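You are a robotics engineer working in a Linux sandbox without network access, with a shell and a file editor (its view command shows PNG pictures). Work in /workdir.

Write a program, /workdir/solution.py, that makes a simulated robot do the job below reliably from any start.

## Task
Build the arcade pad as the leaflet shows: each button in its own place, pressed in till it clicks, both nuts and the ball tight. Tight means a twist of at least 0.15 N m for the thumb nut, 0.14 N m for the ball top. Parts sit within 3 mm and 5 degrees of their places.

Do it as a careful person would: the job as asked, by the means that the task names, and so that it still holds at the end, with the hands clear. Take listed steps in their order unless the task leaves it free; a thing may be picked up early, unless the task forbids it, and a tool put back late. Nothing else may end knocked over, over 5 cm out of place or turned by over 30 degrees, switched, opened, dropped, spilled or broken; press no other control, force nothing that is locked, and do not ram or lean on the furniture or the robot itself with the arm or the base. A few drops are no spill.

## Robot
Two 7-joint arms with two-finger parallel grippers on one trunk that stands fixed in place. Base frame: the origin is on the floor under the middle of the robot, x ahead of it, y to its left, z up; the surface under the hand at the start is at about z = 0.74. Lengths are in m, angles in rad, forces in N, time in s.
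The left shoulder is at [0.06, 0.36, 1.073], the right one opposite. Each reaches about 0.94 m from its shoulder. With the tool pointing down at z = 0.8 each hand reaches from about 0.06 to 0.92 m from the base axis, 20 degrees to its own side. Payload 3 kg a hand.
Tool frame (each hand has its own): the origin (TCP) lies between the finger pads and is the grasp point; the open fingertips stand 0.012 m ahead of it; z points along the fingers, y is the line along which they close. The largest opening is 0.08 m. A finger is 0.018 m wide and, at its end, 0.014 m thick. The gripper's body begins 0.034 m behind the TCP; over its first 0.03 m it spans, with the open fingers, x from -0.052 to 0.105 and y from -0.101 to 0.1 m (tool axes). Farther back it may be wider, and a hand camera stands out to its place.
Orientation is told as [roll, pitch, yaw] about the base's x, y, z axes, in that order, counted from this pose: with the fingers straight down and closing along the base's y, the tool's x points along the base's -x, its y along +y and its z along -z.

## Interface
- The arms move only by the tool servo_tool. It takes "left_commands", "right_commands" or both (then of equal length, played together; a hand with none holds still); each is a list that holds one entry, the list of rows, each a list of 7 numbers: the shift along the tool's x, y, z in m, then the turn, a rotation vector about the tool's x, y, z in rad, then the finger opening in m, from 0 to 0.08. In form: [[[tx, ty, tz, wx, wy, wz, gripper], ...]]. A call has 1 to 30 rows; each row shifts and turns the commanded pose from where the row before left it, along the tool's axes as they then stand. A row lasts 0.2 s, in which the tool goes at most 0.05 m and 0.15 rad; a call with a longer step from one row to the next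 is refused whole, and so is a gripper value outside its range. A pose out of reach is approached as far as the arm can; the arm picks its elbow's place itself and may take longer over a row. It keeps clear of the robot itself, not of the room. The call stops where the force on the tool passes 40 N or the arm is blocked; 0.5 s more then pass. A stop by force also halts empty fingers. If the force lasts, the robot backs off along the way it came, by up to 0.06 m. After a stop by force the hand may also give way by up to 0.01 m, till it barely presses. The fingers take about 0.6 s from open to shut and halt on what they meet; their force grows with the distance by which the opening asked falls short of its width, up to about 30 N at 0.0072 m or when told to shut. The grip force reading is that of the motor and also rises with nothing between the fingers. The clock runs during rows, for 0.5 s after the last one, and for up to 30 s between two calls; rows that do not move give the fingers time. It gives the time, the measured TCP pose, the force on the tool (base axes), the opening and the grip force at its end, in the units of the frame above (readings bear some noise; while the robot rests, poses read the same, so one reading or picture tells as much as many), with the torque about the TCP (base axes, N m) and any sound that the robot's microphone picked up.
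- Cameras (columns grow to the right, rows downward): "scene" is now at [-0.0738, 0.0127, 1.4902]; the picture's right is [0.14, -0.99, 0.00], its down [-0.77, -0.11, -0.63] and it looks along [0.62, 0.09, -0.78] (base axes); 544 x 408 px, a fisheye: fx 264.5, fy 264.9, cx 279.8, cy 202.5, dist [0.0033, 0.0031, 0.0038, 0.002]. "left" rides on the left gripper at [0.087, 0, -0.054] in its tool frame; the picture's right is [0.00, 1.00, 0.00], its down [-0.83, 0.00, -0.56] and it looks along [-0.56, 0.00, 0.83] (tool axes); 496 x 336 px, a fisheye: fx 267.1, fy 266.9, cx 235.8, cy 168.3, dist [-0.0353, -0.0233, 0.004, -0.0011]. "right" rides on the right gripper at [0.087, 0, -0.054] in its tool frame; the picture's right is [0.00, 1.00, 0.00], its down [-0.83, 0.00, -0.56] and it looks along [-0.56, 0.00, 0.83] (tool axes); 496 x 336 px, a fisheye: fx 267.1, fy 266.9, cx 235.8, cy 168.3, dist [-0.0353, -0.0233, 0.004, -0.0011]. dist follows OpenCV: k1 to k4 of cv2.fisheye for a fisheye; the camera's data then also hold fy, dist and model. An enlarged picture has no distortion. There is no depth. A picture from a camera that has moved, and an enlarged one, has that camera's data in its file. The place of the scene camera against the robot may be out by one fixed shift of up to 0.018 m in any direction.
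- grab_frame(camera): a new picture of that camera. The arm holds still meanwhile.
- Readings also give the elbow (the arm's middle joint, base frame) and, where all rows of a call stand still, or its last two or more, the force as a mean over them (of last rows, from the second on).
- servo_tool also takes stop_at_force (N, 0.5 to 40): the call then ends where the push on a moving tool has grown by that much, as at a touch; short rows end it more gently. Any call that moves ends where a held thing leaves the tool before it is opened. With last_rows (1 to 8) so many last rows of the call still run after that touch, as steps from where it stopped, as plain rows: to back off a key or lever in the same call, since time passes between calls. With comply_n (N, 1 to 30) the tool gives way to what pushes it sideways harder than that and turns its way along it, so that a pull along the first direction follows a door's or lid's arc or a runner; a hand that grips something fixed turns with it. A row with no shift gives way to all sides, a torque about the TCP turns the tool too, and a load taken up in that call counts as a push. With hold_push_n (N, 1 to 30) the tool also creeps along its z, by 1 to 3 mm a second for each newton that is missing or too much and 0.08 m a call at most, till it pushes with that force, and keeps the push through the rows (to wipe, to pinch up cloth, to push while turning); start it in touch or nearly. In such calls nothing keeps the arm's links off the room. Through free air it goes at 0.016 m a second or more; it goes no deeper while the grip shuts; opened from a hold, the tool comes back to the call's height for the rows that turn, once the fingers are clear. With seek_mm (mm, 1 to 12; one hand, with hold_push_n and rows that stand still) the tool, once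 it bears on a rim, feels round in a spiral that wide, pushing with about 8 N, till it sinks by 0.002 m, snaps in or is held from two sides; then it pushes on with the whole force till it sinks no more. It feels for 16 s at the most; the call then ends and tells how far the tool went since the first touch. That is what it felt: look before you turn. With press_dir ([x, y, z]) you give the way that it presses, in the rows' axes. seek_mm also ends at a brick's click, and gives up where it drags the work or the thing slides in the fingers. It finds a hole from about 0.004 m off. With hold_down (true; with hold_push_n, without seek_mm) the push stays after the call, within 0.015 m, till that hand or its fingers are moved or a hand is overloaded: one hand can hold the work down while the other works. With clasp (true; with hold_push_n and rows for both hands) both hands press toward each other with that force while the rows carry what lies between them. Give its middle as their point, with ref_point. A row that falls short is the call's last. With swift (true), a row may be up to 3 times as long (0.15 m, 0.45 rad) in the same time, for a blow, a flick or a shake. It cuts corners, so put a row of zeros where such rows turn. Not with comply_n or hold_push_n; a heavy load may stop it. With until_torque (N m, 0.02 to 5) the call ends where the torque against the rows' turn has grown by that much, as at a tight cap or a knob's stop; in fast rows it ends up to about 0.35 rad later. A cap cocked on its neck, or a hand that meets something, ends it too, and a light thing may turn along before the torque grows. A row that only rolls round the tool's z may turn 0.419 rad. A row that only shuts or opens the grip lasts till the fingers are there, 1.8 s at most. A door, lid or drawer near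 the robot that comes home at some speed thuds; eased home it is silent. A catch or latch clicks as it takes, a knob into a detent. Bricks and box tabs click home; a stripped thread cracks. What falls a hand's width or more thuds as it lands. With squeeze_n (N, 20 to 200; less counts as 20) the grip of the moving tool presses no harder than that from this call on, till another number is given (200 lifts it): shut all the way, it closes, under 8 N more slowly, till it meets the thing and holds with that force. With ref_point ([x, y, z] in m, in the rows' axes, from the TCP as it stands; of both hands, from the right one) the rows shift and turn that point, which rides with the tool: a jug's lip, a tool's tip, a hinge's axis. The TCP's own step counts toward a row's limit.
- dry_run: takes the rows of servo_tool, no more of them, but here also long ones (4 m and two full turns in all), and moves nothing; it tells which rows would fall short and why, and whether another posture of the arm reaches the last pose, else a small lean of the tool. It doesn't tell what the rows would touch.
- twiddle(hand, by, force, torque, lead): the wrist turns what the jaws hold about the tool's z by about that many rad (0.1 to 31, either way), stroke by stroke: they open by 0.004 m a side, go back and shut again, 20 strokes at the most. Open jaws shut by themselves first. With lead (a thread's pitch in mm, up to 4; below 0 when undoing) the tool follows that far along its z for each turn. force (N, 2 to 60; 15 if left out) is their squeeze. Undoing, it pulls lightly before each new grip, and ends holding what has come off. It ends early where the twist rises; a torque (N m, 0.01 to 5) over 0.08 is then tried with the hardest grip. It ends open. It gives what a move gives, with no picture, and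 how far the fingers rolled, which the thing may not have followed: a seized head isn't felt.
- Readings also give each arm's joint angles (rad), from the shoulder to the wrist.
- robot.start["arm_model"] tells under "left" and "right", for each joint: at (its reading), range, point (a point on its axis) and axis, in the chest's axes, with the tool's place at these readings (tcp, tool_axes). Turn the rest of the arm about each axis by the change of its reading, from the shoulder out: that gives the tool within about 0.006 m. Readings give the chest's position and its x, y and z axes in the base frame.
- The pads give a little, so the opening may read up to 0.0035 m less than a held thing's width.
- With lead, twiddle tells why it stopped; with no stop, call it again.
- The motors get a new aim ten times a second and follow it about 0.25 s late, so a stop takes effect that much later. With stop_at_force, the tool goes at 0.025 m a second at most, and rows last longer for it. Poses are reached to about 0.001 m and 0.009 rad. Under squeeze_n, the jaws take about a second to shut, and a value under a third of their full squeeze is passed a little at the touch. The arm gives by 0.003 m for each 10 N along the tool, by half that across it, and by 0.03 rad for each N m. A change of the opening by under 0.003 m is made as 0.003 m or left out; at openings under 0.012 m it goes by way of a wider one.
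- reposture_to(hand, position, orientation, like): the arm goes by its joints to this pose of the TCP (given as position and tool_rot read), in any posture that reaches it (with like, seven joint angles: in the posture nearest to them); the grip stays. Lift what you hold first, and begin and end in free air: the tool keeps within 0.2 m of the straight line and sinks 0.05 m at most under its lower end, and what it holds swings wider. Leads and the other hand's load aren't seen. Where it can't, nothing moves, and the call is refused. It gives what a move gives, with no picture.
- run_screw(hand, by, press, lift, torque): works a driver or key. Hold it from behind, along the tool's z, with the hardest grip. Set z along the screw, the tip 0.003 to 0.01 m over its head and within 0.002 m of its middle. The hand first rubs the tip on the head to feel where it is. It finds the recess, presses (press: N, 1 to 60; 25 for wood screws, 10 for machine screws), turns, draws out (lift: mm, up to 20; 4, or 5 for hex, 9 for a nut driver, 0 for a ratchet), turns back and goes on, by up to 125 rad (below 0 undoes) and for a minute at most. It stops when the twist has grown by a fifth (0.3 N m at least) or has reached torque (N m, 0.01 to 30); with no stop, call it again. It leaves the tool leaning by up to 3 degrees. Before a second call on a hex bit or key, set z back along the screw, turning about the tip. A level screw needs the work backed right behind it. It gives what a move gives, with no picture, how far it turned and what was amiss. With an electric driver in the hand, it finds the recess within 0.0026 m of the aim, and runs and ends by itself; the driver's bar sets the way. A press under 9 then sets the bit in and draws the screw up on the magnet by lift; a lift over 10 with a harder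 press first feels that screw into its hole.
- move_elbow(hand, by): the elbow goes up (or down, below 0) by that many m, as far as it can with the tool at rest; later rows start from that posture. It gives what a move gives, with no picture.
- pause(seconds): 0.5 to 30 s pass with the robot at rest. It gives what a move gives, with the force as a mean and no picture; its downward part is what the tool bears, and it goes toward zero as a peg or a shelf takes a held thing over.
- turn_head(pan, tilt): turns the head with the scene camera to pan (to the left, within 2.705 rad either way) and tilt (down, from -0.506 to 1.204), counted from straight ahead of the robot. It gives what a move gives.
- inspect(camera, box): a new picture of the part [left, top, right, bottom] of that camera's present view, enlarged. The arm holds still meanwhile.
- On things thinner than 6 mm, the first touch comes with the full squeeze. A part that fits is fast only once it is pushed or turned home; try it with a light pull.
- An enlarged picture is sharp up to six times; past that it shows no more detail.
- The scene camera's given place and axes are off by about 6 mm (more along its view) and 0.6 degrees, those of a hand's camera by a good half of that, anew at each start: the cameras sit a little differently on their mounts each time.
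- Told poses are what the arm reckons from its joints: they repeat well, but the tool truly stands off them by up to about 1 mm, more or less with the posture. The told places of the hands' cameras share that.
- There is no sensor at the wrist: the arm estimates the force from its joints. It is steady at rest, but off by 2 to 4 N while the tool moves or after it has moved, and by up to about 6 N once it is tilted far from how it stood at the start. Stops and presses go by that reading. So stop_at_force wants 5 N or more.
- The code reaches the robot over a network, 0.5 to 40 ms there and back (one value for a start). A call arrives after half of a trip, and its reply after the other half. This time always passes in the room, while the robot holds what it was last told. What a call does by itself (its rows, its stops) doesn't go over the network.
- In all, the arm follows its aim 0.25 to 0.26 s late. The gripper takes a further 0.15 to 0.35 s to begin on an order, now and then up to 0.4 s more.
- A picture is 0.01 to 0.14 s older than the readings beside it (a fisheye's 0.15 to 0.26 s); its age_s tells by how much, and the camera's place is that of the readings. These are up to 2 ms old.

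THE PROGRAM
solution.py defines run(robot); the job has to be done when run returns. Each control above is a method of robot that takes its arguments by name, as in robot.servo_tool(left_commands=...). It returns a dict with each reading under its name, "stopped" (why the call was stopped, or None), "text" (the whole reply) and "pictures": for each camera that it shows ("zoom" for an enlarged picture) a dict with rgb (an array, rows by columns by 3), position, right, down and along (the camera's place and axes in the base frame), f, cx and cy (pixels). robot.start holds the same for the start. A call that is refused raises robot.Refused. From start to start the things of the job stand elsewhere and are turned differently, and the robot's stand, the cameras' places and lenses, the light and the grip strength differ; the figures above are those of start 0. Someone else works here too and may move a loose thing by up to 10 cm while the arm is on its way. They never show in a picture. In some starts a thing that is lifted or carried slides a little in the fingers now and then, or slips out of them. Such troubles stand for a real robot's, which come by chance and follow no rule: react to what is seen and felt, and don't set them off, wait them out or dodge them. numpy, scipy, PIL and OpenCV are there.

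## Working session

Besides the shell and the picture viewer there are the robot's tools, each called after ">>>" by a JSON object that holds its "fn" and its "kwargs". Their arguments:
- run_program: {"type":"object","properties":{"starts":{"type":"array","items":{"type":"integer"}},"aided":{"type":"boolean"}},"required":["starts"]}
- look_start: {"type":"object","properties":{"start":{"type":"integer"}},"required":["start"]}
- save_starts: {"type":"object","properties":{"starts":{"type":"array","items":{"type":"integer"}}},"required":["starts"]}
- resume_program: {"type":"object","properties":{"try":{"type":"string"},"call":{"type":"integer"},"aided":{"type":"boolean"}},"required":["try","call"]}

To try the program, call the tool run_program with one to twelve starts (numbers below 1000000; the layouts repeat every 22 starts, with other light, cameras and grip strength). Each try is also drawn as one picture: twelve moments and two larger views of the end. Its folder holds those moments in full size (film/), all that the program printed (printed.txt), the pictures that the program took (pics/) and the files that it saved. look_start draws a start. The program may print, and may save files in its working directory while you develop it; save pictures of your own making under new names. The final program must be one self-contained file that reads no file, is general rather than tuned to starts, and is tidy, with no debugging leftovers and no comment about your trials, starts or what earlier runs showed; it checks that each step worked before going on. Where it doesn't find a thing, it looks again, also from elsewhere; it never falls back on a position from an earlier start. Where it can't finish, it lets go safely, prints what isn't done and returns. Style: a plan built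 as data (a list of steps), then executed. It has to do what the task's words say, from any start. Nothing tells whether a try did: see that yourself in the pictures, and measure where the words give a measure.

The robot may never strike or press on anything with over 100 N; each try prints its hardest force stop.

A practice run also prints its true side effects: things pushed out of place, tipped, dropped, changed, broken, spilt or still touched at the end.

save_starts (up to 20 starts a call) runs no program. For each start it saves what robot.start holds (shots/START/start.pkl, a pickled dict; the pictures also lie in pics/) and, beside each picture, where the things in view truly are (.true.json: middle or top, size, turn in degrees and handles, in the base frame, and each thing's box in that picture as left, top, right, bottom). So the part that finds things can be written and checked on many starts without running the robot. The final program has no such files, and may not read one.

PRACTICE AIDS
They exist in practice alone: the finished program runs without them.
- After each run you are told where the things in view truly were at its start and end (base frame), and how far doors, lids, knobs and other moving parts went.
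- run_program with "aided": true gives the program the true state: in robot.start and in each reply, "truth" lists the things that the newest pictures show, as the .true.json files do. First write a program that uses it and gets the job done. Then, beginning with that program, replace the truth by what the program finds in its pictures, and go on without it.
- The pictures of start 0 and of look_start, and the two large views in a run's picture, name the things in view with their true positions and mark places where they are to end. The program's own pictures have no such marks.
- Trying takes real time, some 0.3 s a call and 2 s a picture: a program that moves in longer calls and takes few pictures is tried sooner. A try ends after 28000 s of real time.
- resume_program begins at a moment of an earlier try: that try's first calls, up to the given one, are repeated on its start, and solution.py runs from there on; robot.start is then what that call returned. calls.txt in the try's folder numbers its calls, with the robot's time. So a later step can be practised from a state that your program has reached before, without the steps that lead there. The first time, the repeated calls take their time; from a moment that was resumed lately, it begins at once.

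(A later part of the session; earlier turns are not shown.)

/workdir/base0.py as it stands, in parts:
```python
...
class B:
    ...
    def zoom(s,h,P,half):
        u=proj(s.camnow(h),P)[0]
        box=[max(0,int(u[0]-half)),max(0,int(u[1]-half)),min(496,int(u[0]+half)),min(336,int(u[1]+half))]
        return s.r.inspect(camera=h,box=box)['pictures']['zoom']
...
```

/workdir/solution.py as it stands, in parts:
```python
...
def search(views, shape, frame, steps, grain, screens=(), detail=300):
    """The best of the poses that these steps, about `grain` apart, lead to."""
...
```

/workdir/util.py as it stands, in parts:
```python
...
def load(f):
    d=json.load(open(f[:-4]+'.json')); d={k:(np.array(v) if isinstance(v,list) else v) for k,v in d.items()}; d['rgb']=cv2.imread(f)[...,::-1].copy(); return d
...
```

View /workdir/runs/055_start94/film.png

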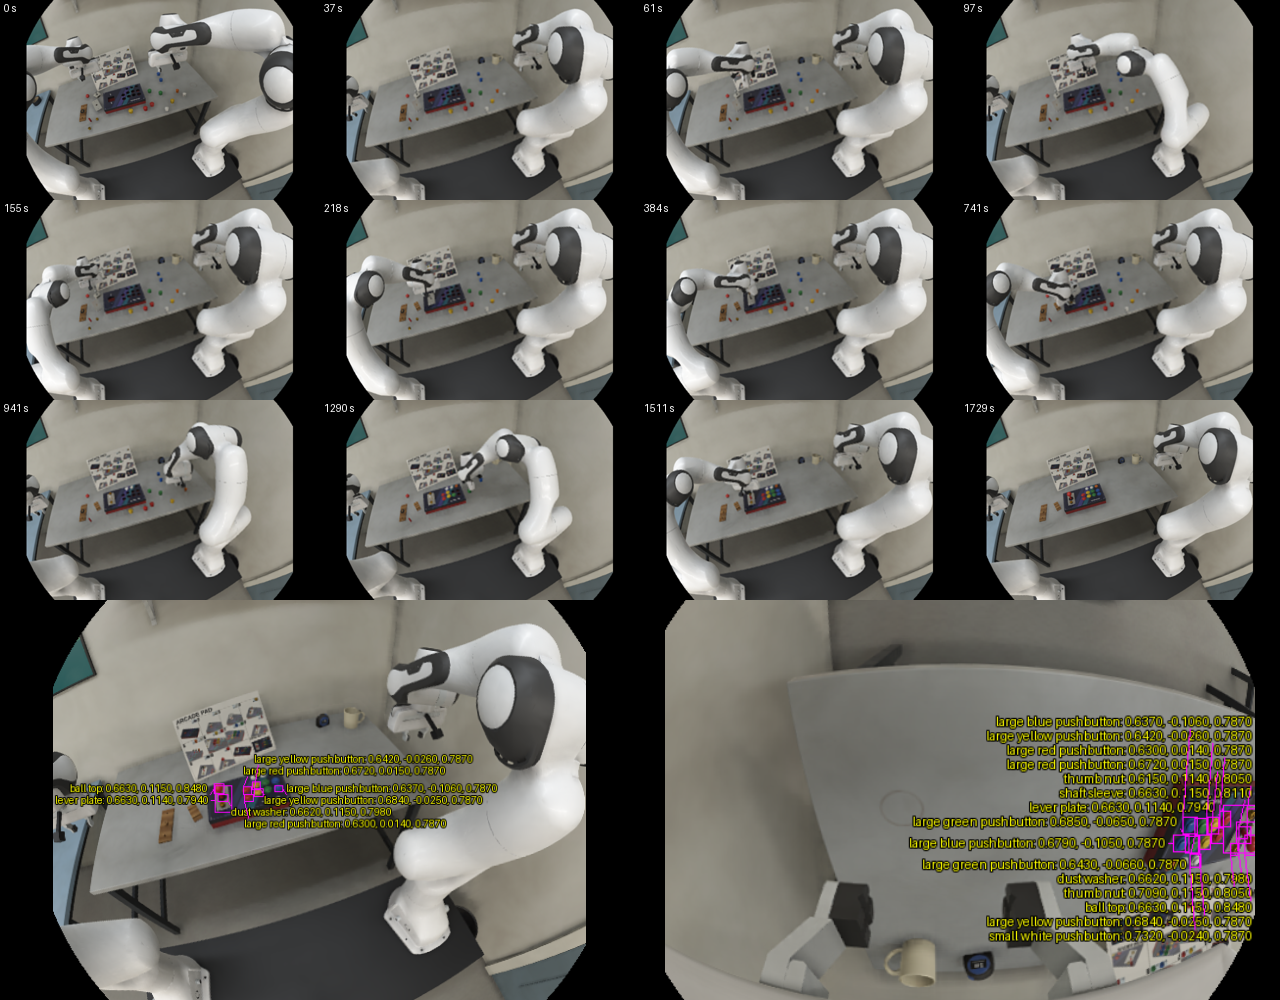

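```bash
cd /workdir && cat > t57.py <<'EOF'
import glob,cv2,re,numpy as np
tiles=[]
for s in (88,89,91,94,96,98,100,103,105,107):
    d=f'runs/055_start{s}'
    F=sorted(glob.glob(d+'/pics/*zoom.png'),key=lambda f:int(f.split('/')[-1].split('_')[0]))
    # the latest picture with the most of green+blue+orange in it
    best=None
    for f in F[-45:]:
        im=cv2.imread(f); h=cv2.cvtColor(cv2.resize(im,(200,200)),cv2.COLOR_BGR2HSV)
        m=lambda a,b,s=110,v=70:((h[...,0]>=a)&(h[...,0]<=b)&(h[...,1]>s)&(h[...,2]>v)).sum()
        score=min(m(50,80),m(100,120,130,110),3*m(8,17,150,120),m(20,32))
        if best is None or score>=best[0]: best=(score,f,im)
    t=cv2.resize(best[2],(380,380))[::-1,::-1].copy()
    cv2.putText(t,f'{s} {best[1].split("/")[-1][:3]}/{F[-1].split("/")[-1][:3]}',(5,20),0,0.6,(0,255,255),2)
    tiles.append(t)
cv2.imwrite('m.png',np.vstack([np.hstack(tiles[:5]),np.hstack(tiles[5:])]))
EOF
python3 t57.py
```

```text
(no output)
```

View /workdir/m.png

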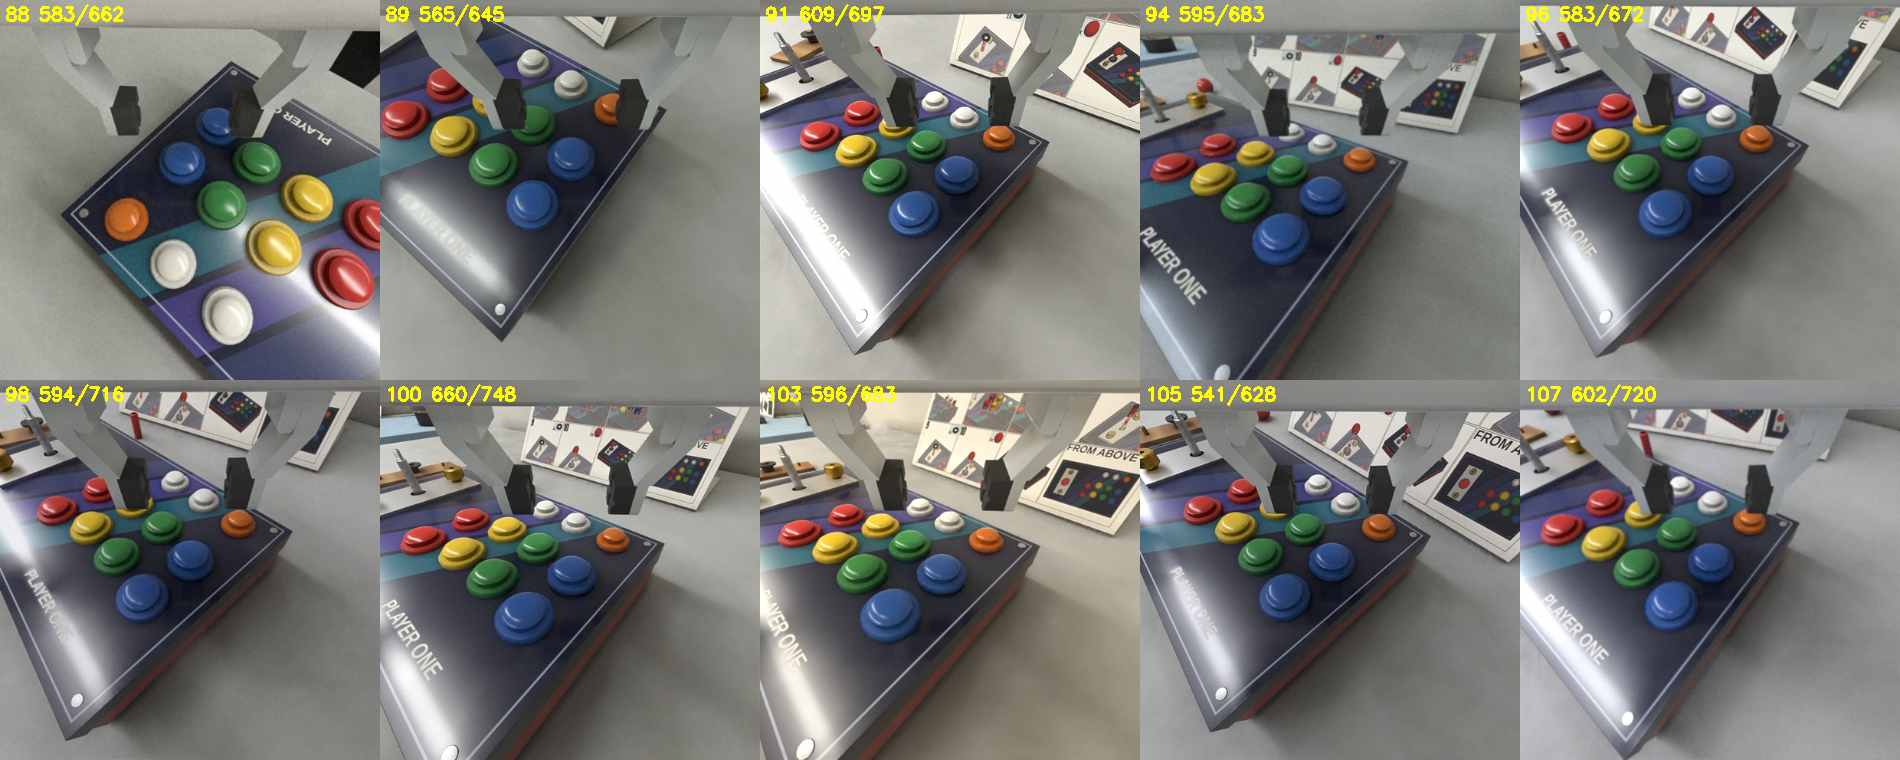

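```bash
cd /workdir && cat > t58.py <<'EOF'
import glob,cv2,numpy as np,sys,json
def sheet(run,lo,hi,out,size=270,cols=7):
    F=sorted(glob.glob(f'runs/{run}/pics/*zoom.png'),key=lambda f:int(f.split('/')[-1].split('_')[0]))
    F=[f for f in F if lo<=int(f.split('/')[-1].split('_')[0])<=hi]
    T=[]
    for f in F:
        t=cv2.resize(cv2.imread(f),(size,size),interpolation=cv2.INTER_AREA)[::-1,::-1].copy(); cv2.putText(t,f.split('/')[-1][:3],(4,18),0,0.6,(0,255,255),2); T.append(t)
    T+=[T[0]*0]*(-len(T)%cols)
    cv2.imwrite(out,np.vstack([np.hstack(T[i:i+cols]) for i in range(0,len(T),cols)])); print(len(F))
sheet('055_start98',598,668,'m.png')
sheet('055_start94',255,345,'m2.png')
EOF
python3 t58.py; cat runs/055_start98/printed.txt; cat runs/055_start94/printed.txt
```

```text
23
24
Setback with the shaft sleeve: the shaft sleeve is not in its place.
The arcade pad is built.
Setback with the small orange button: the small orange button is not between the fingers.
The arcade pad is built.
```

View /workdir/m.png

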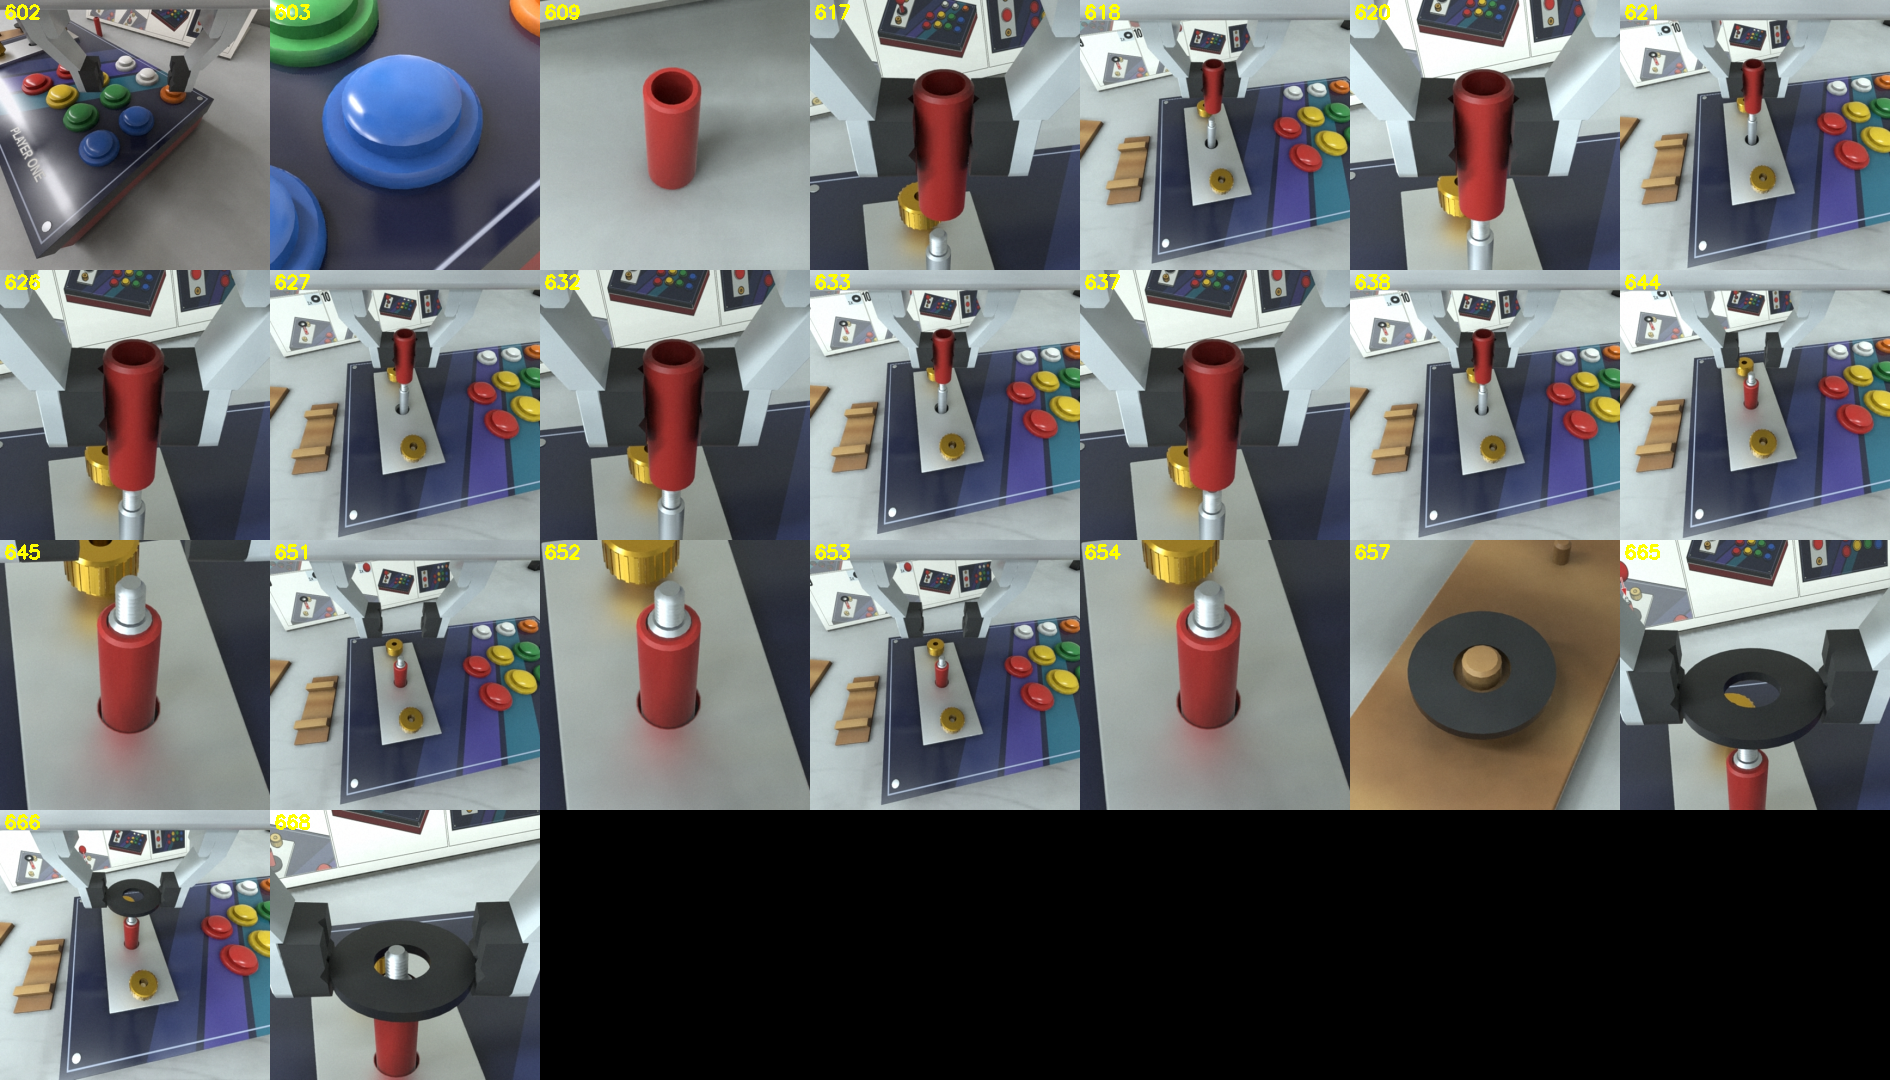

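View /workdir/m2.png

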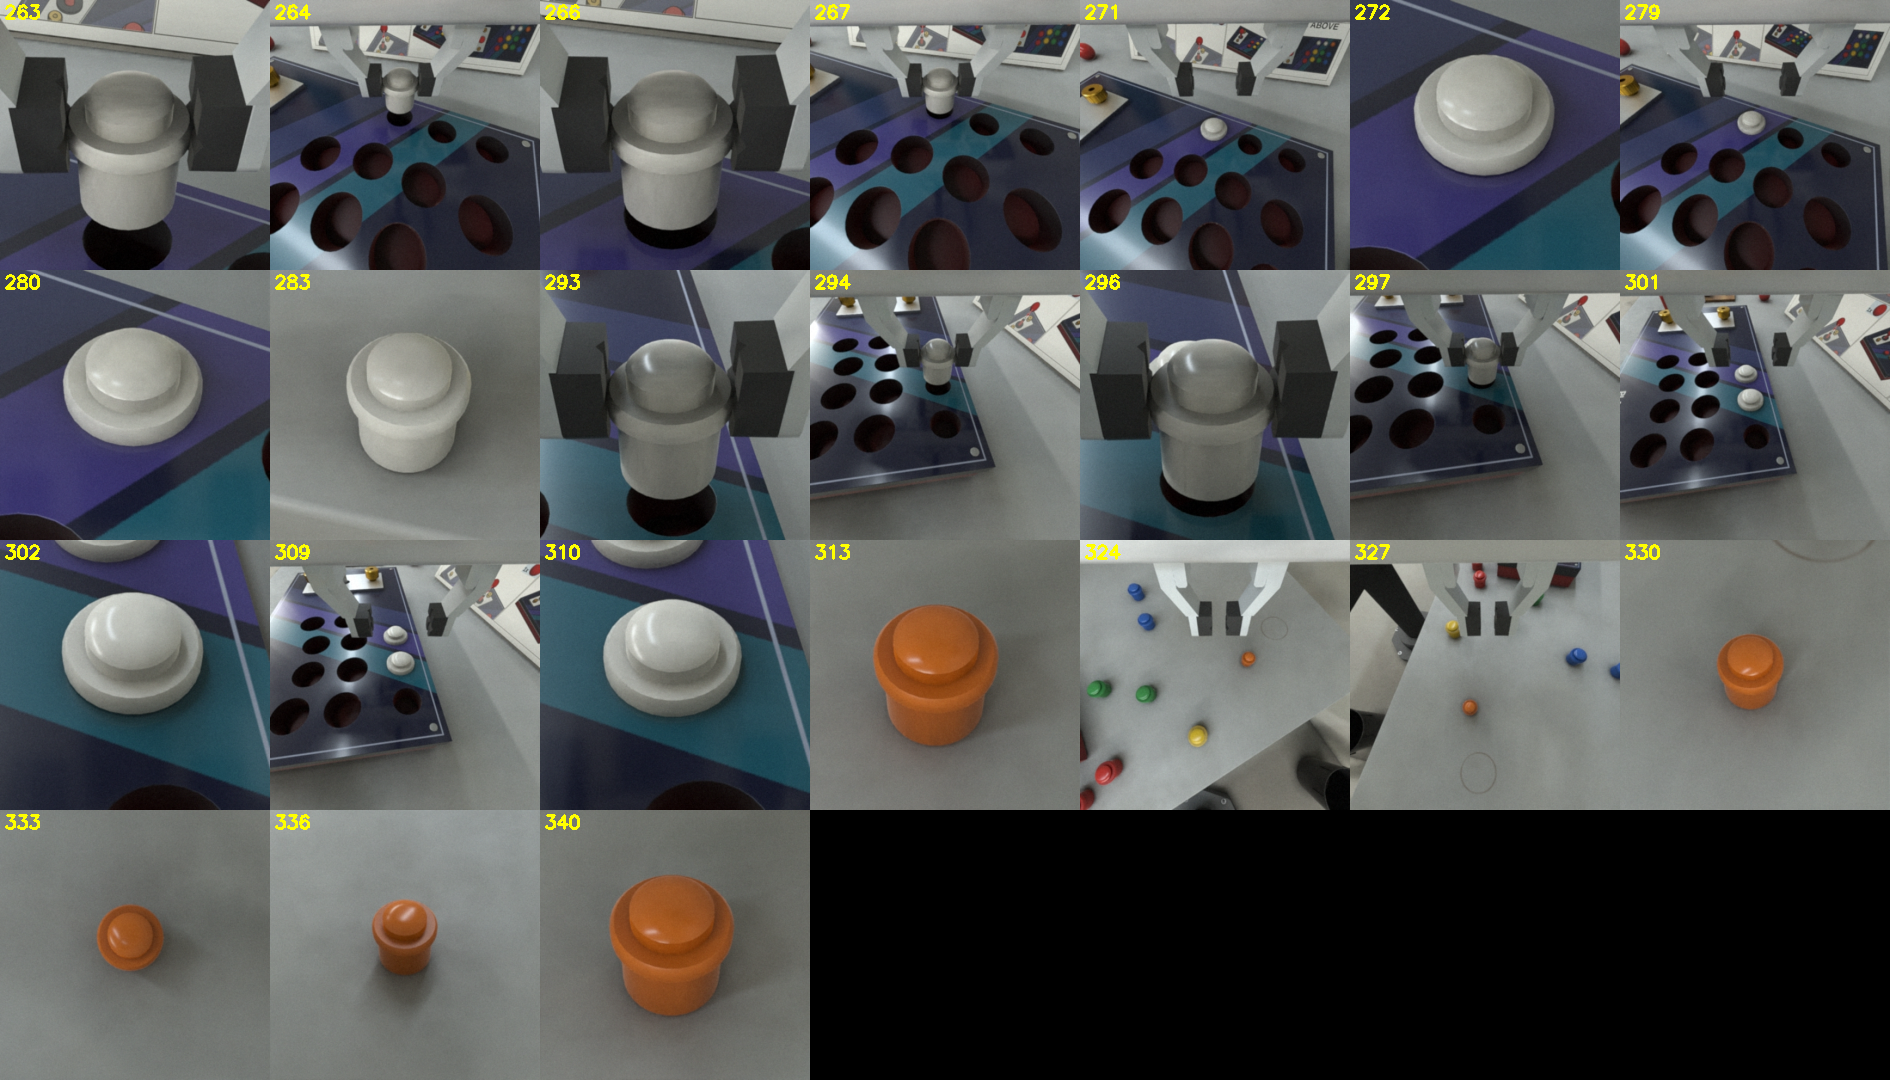

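```bash
cd /workdir && python3 - <<'EOF'
import glob,json,re
for s in (88,89,91,94,96,98,100,103,105,107):
    lay=s%22; found=None
    for f in glob.glob(f'shots/{lay}/**/*.true.json',recursive=True):
        t=json.load(open(f)); t=t if isinstance(t,list) else sum((v if isinstance(v,list) else [v] for v in t.values()),[])
        for x in t:
            if isinstance(x,dict) and re.search('case|pad|panel',x.get('name','')): found=x.get('centre')
    print(s,lay,found)
EOF
for r in 049_start78 049_start81 049_start85; do echo $r; grep -i -m4 "push\|shift\|calib\|case at" runs/$r/log.txt | cut -c1-160; done; cmp solution.py final_v46.py && cmp solution.py runs/055_start107/solution.py && echo "solution.py is the tested file"
```

```text
88 0 None
89 1 None
91 3 None
94 6 None
96 8 None
98 10 None
100 12 None
103 15 None
105 17 None
107 19 None
049_start78
[30s #6] calibrated right [714.08  68.93 790.34] [ 0.95 -0.31  4.15]
[60s #11] calibrated left [714.2   69.31 789.86] [-3.83  4.27  4.14]
[1657s #185]    pushed left [-38.    -0.14  -0.  ] [-41.19  -0.06   4.54  -1.96  -1.01   0.86] [7.  0.1 3.3] 
049_start81
[30s #6] calibrated right [715.69 119.55 789.79] [3.61 3.19 0.09]
[60s #11] calibrated left [715.27 119.8  790.06] [-0.65 -3.5   0.36]
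[1016s #115]    pushed left [-38.    -0.32  -0.  ] [-41.5   -0.38   4.54   2.01  -2.99  -3.2 ] [10.5  2.   0.2] 
049_start85
[28s #6] calibrated right [764.07  69.93 791.51] [ 0.67  0.32 -4.95]
[58s #11] calibrated left [764.32  70.08 791.41] [3.39 1.44 0.14]
[1407s #170]    pushed left [-30.    -0.46  -0.  ] [-33.7    0.34   5.29  -3.5   -9.07   7.6 ] [9.3 0.4 5.2] 
solution.py is the tested file
```

>>> {"fn": "save_starts", "kwargs": {"starts": [100,103,107]}}

```text
shots/100: start.pkl, pics/000_scene.true.json, pics/000_right.true.json, pics/000_left.true.json
shots/103: start.pkl, pics/000_scene.true.json, pics/000_right.true.json, pics/000_left.true.json
shots/107: start.pkl, pics/000_scene.true.json, pics/000_right.true.json, pics/000_left.true.json
```

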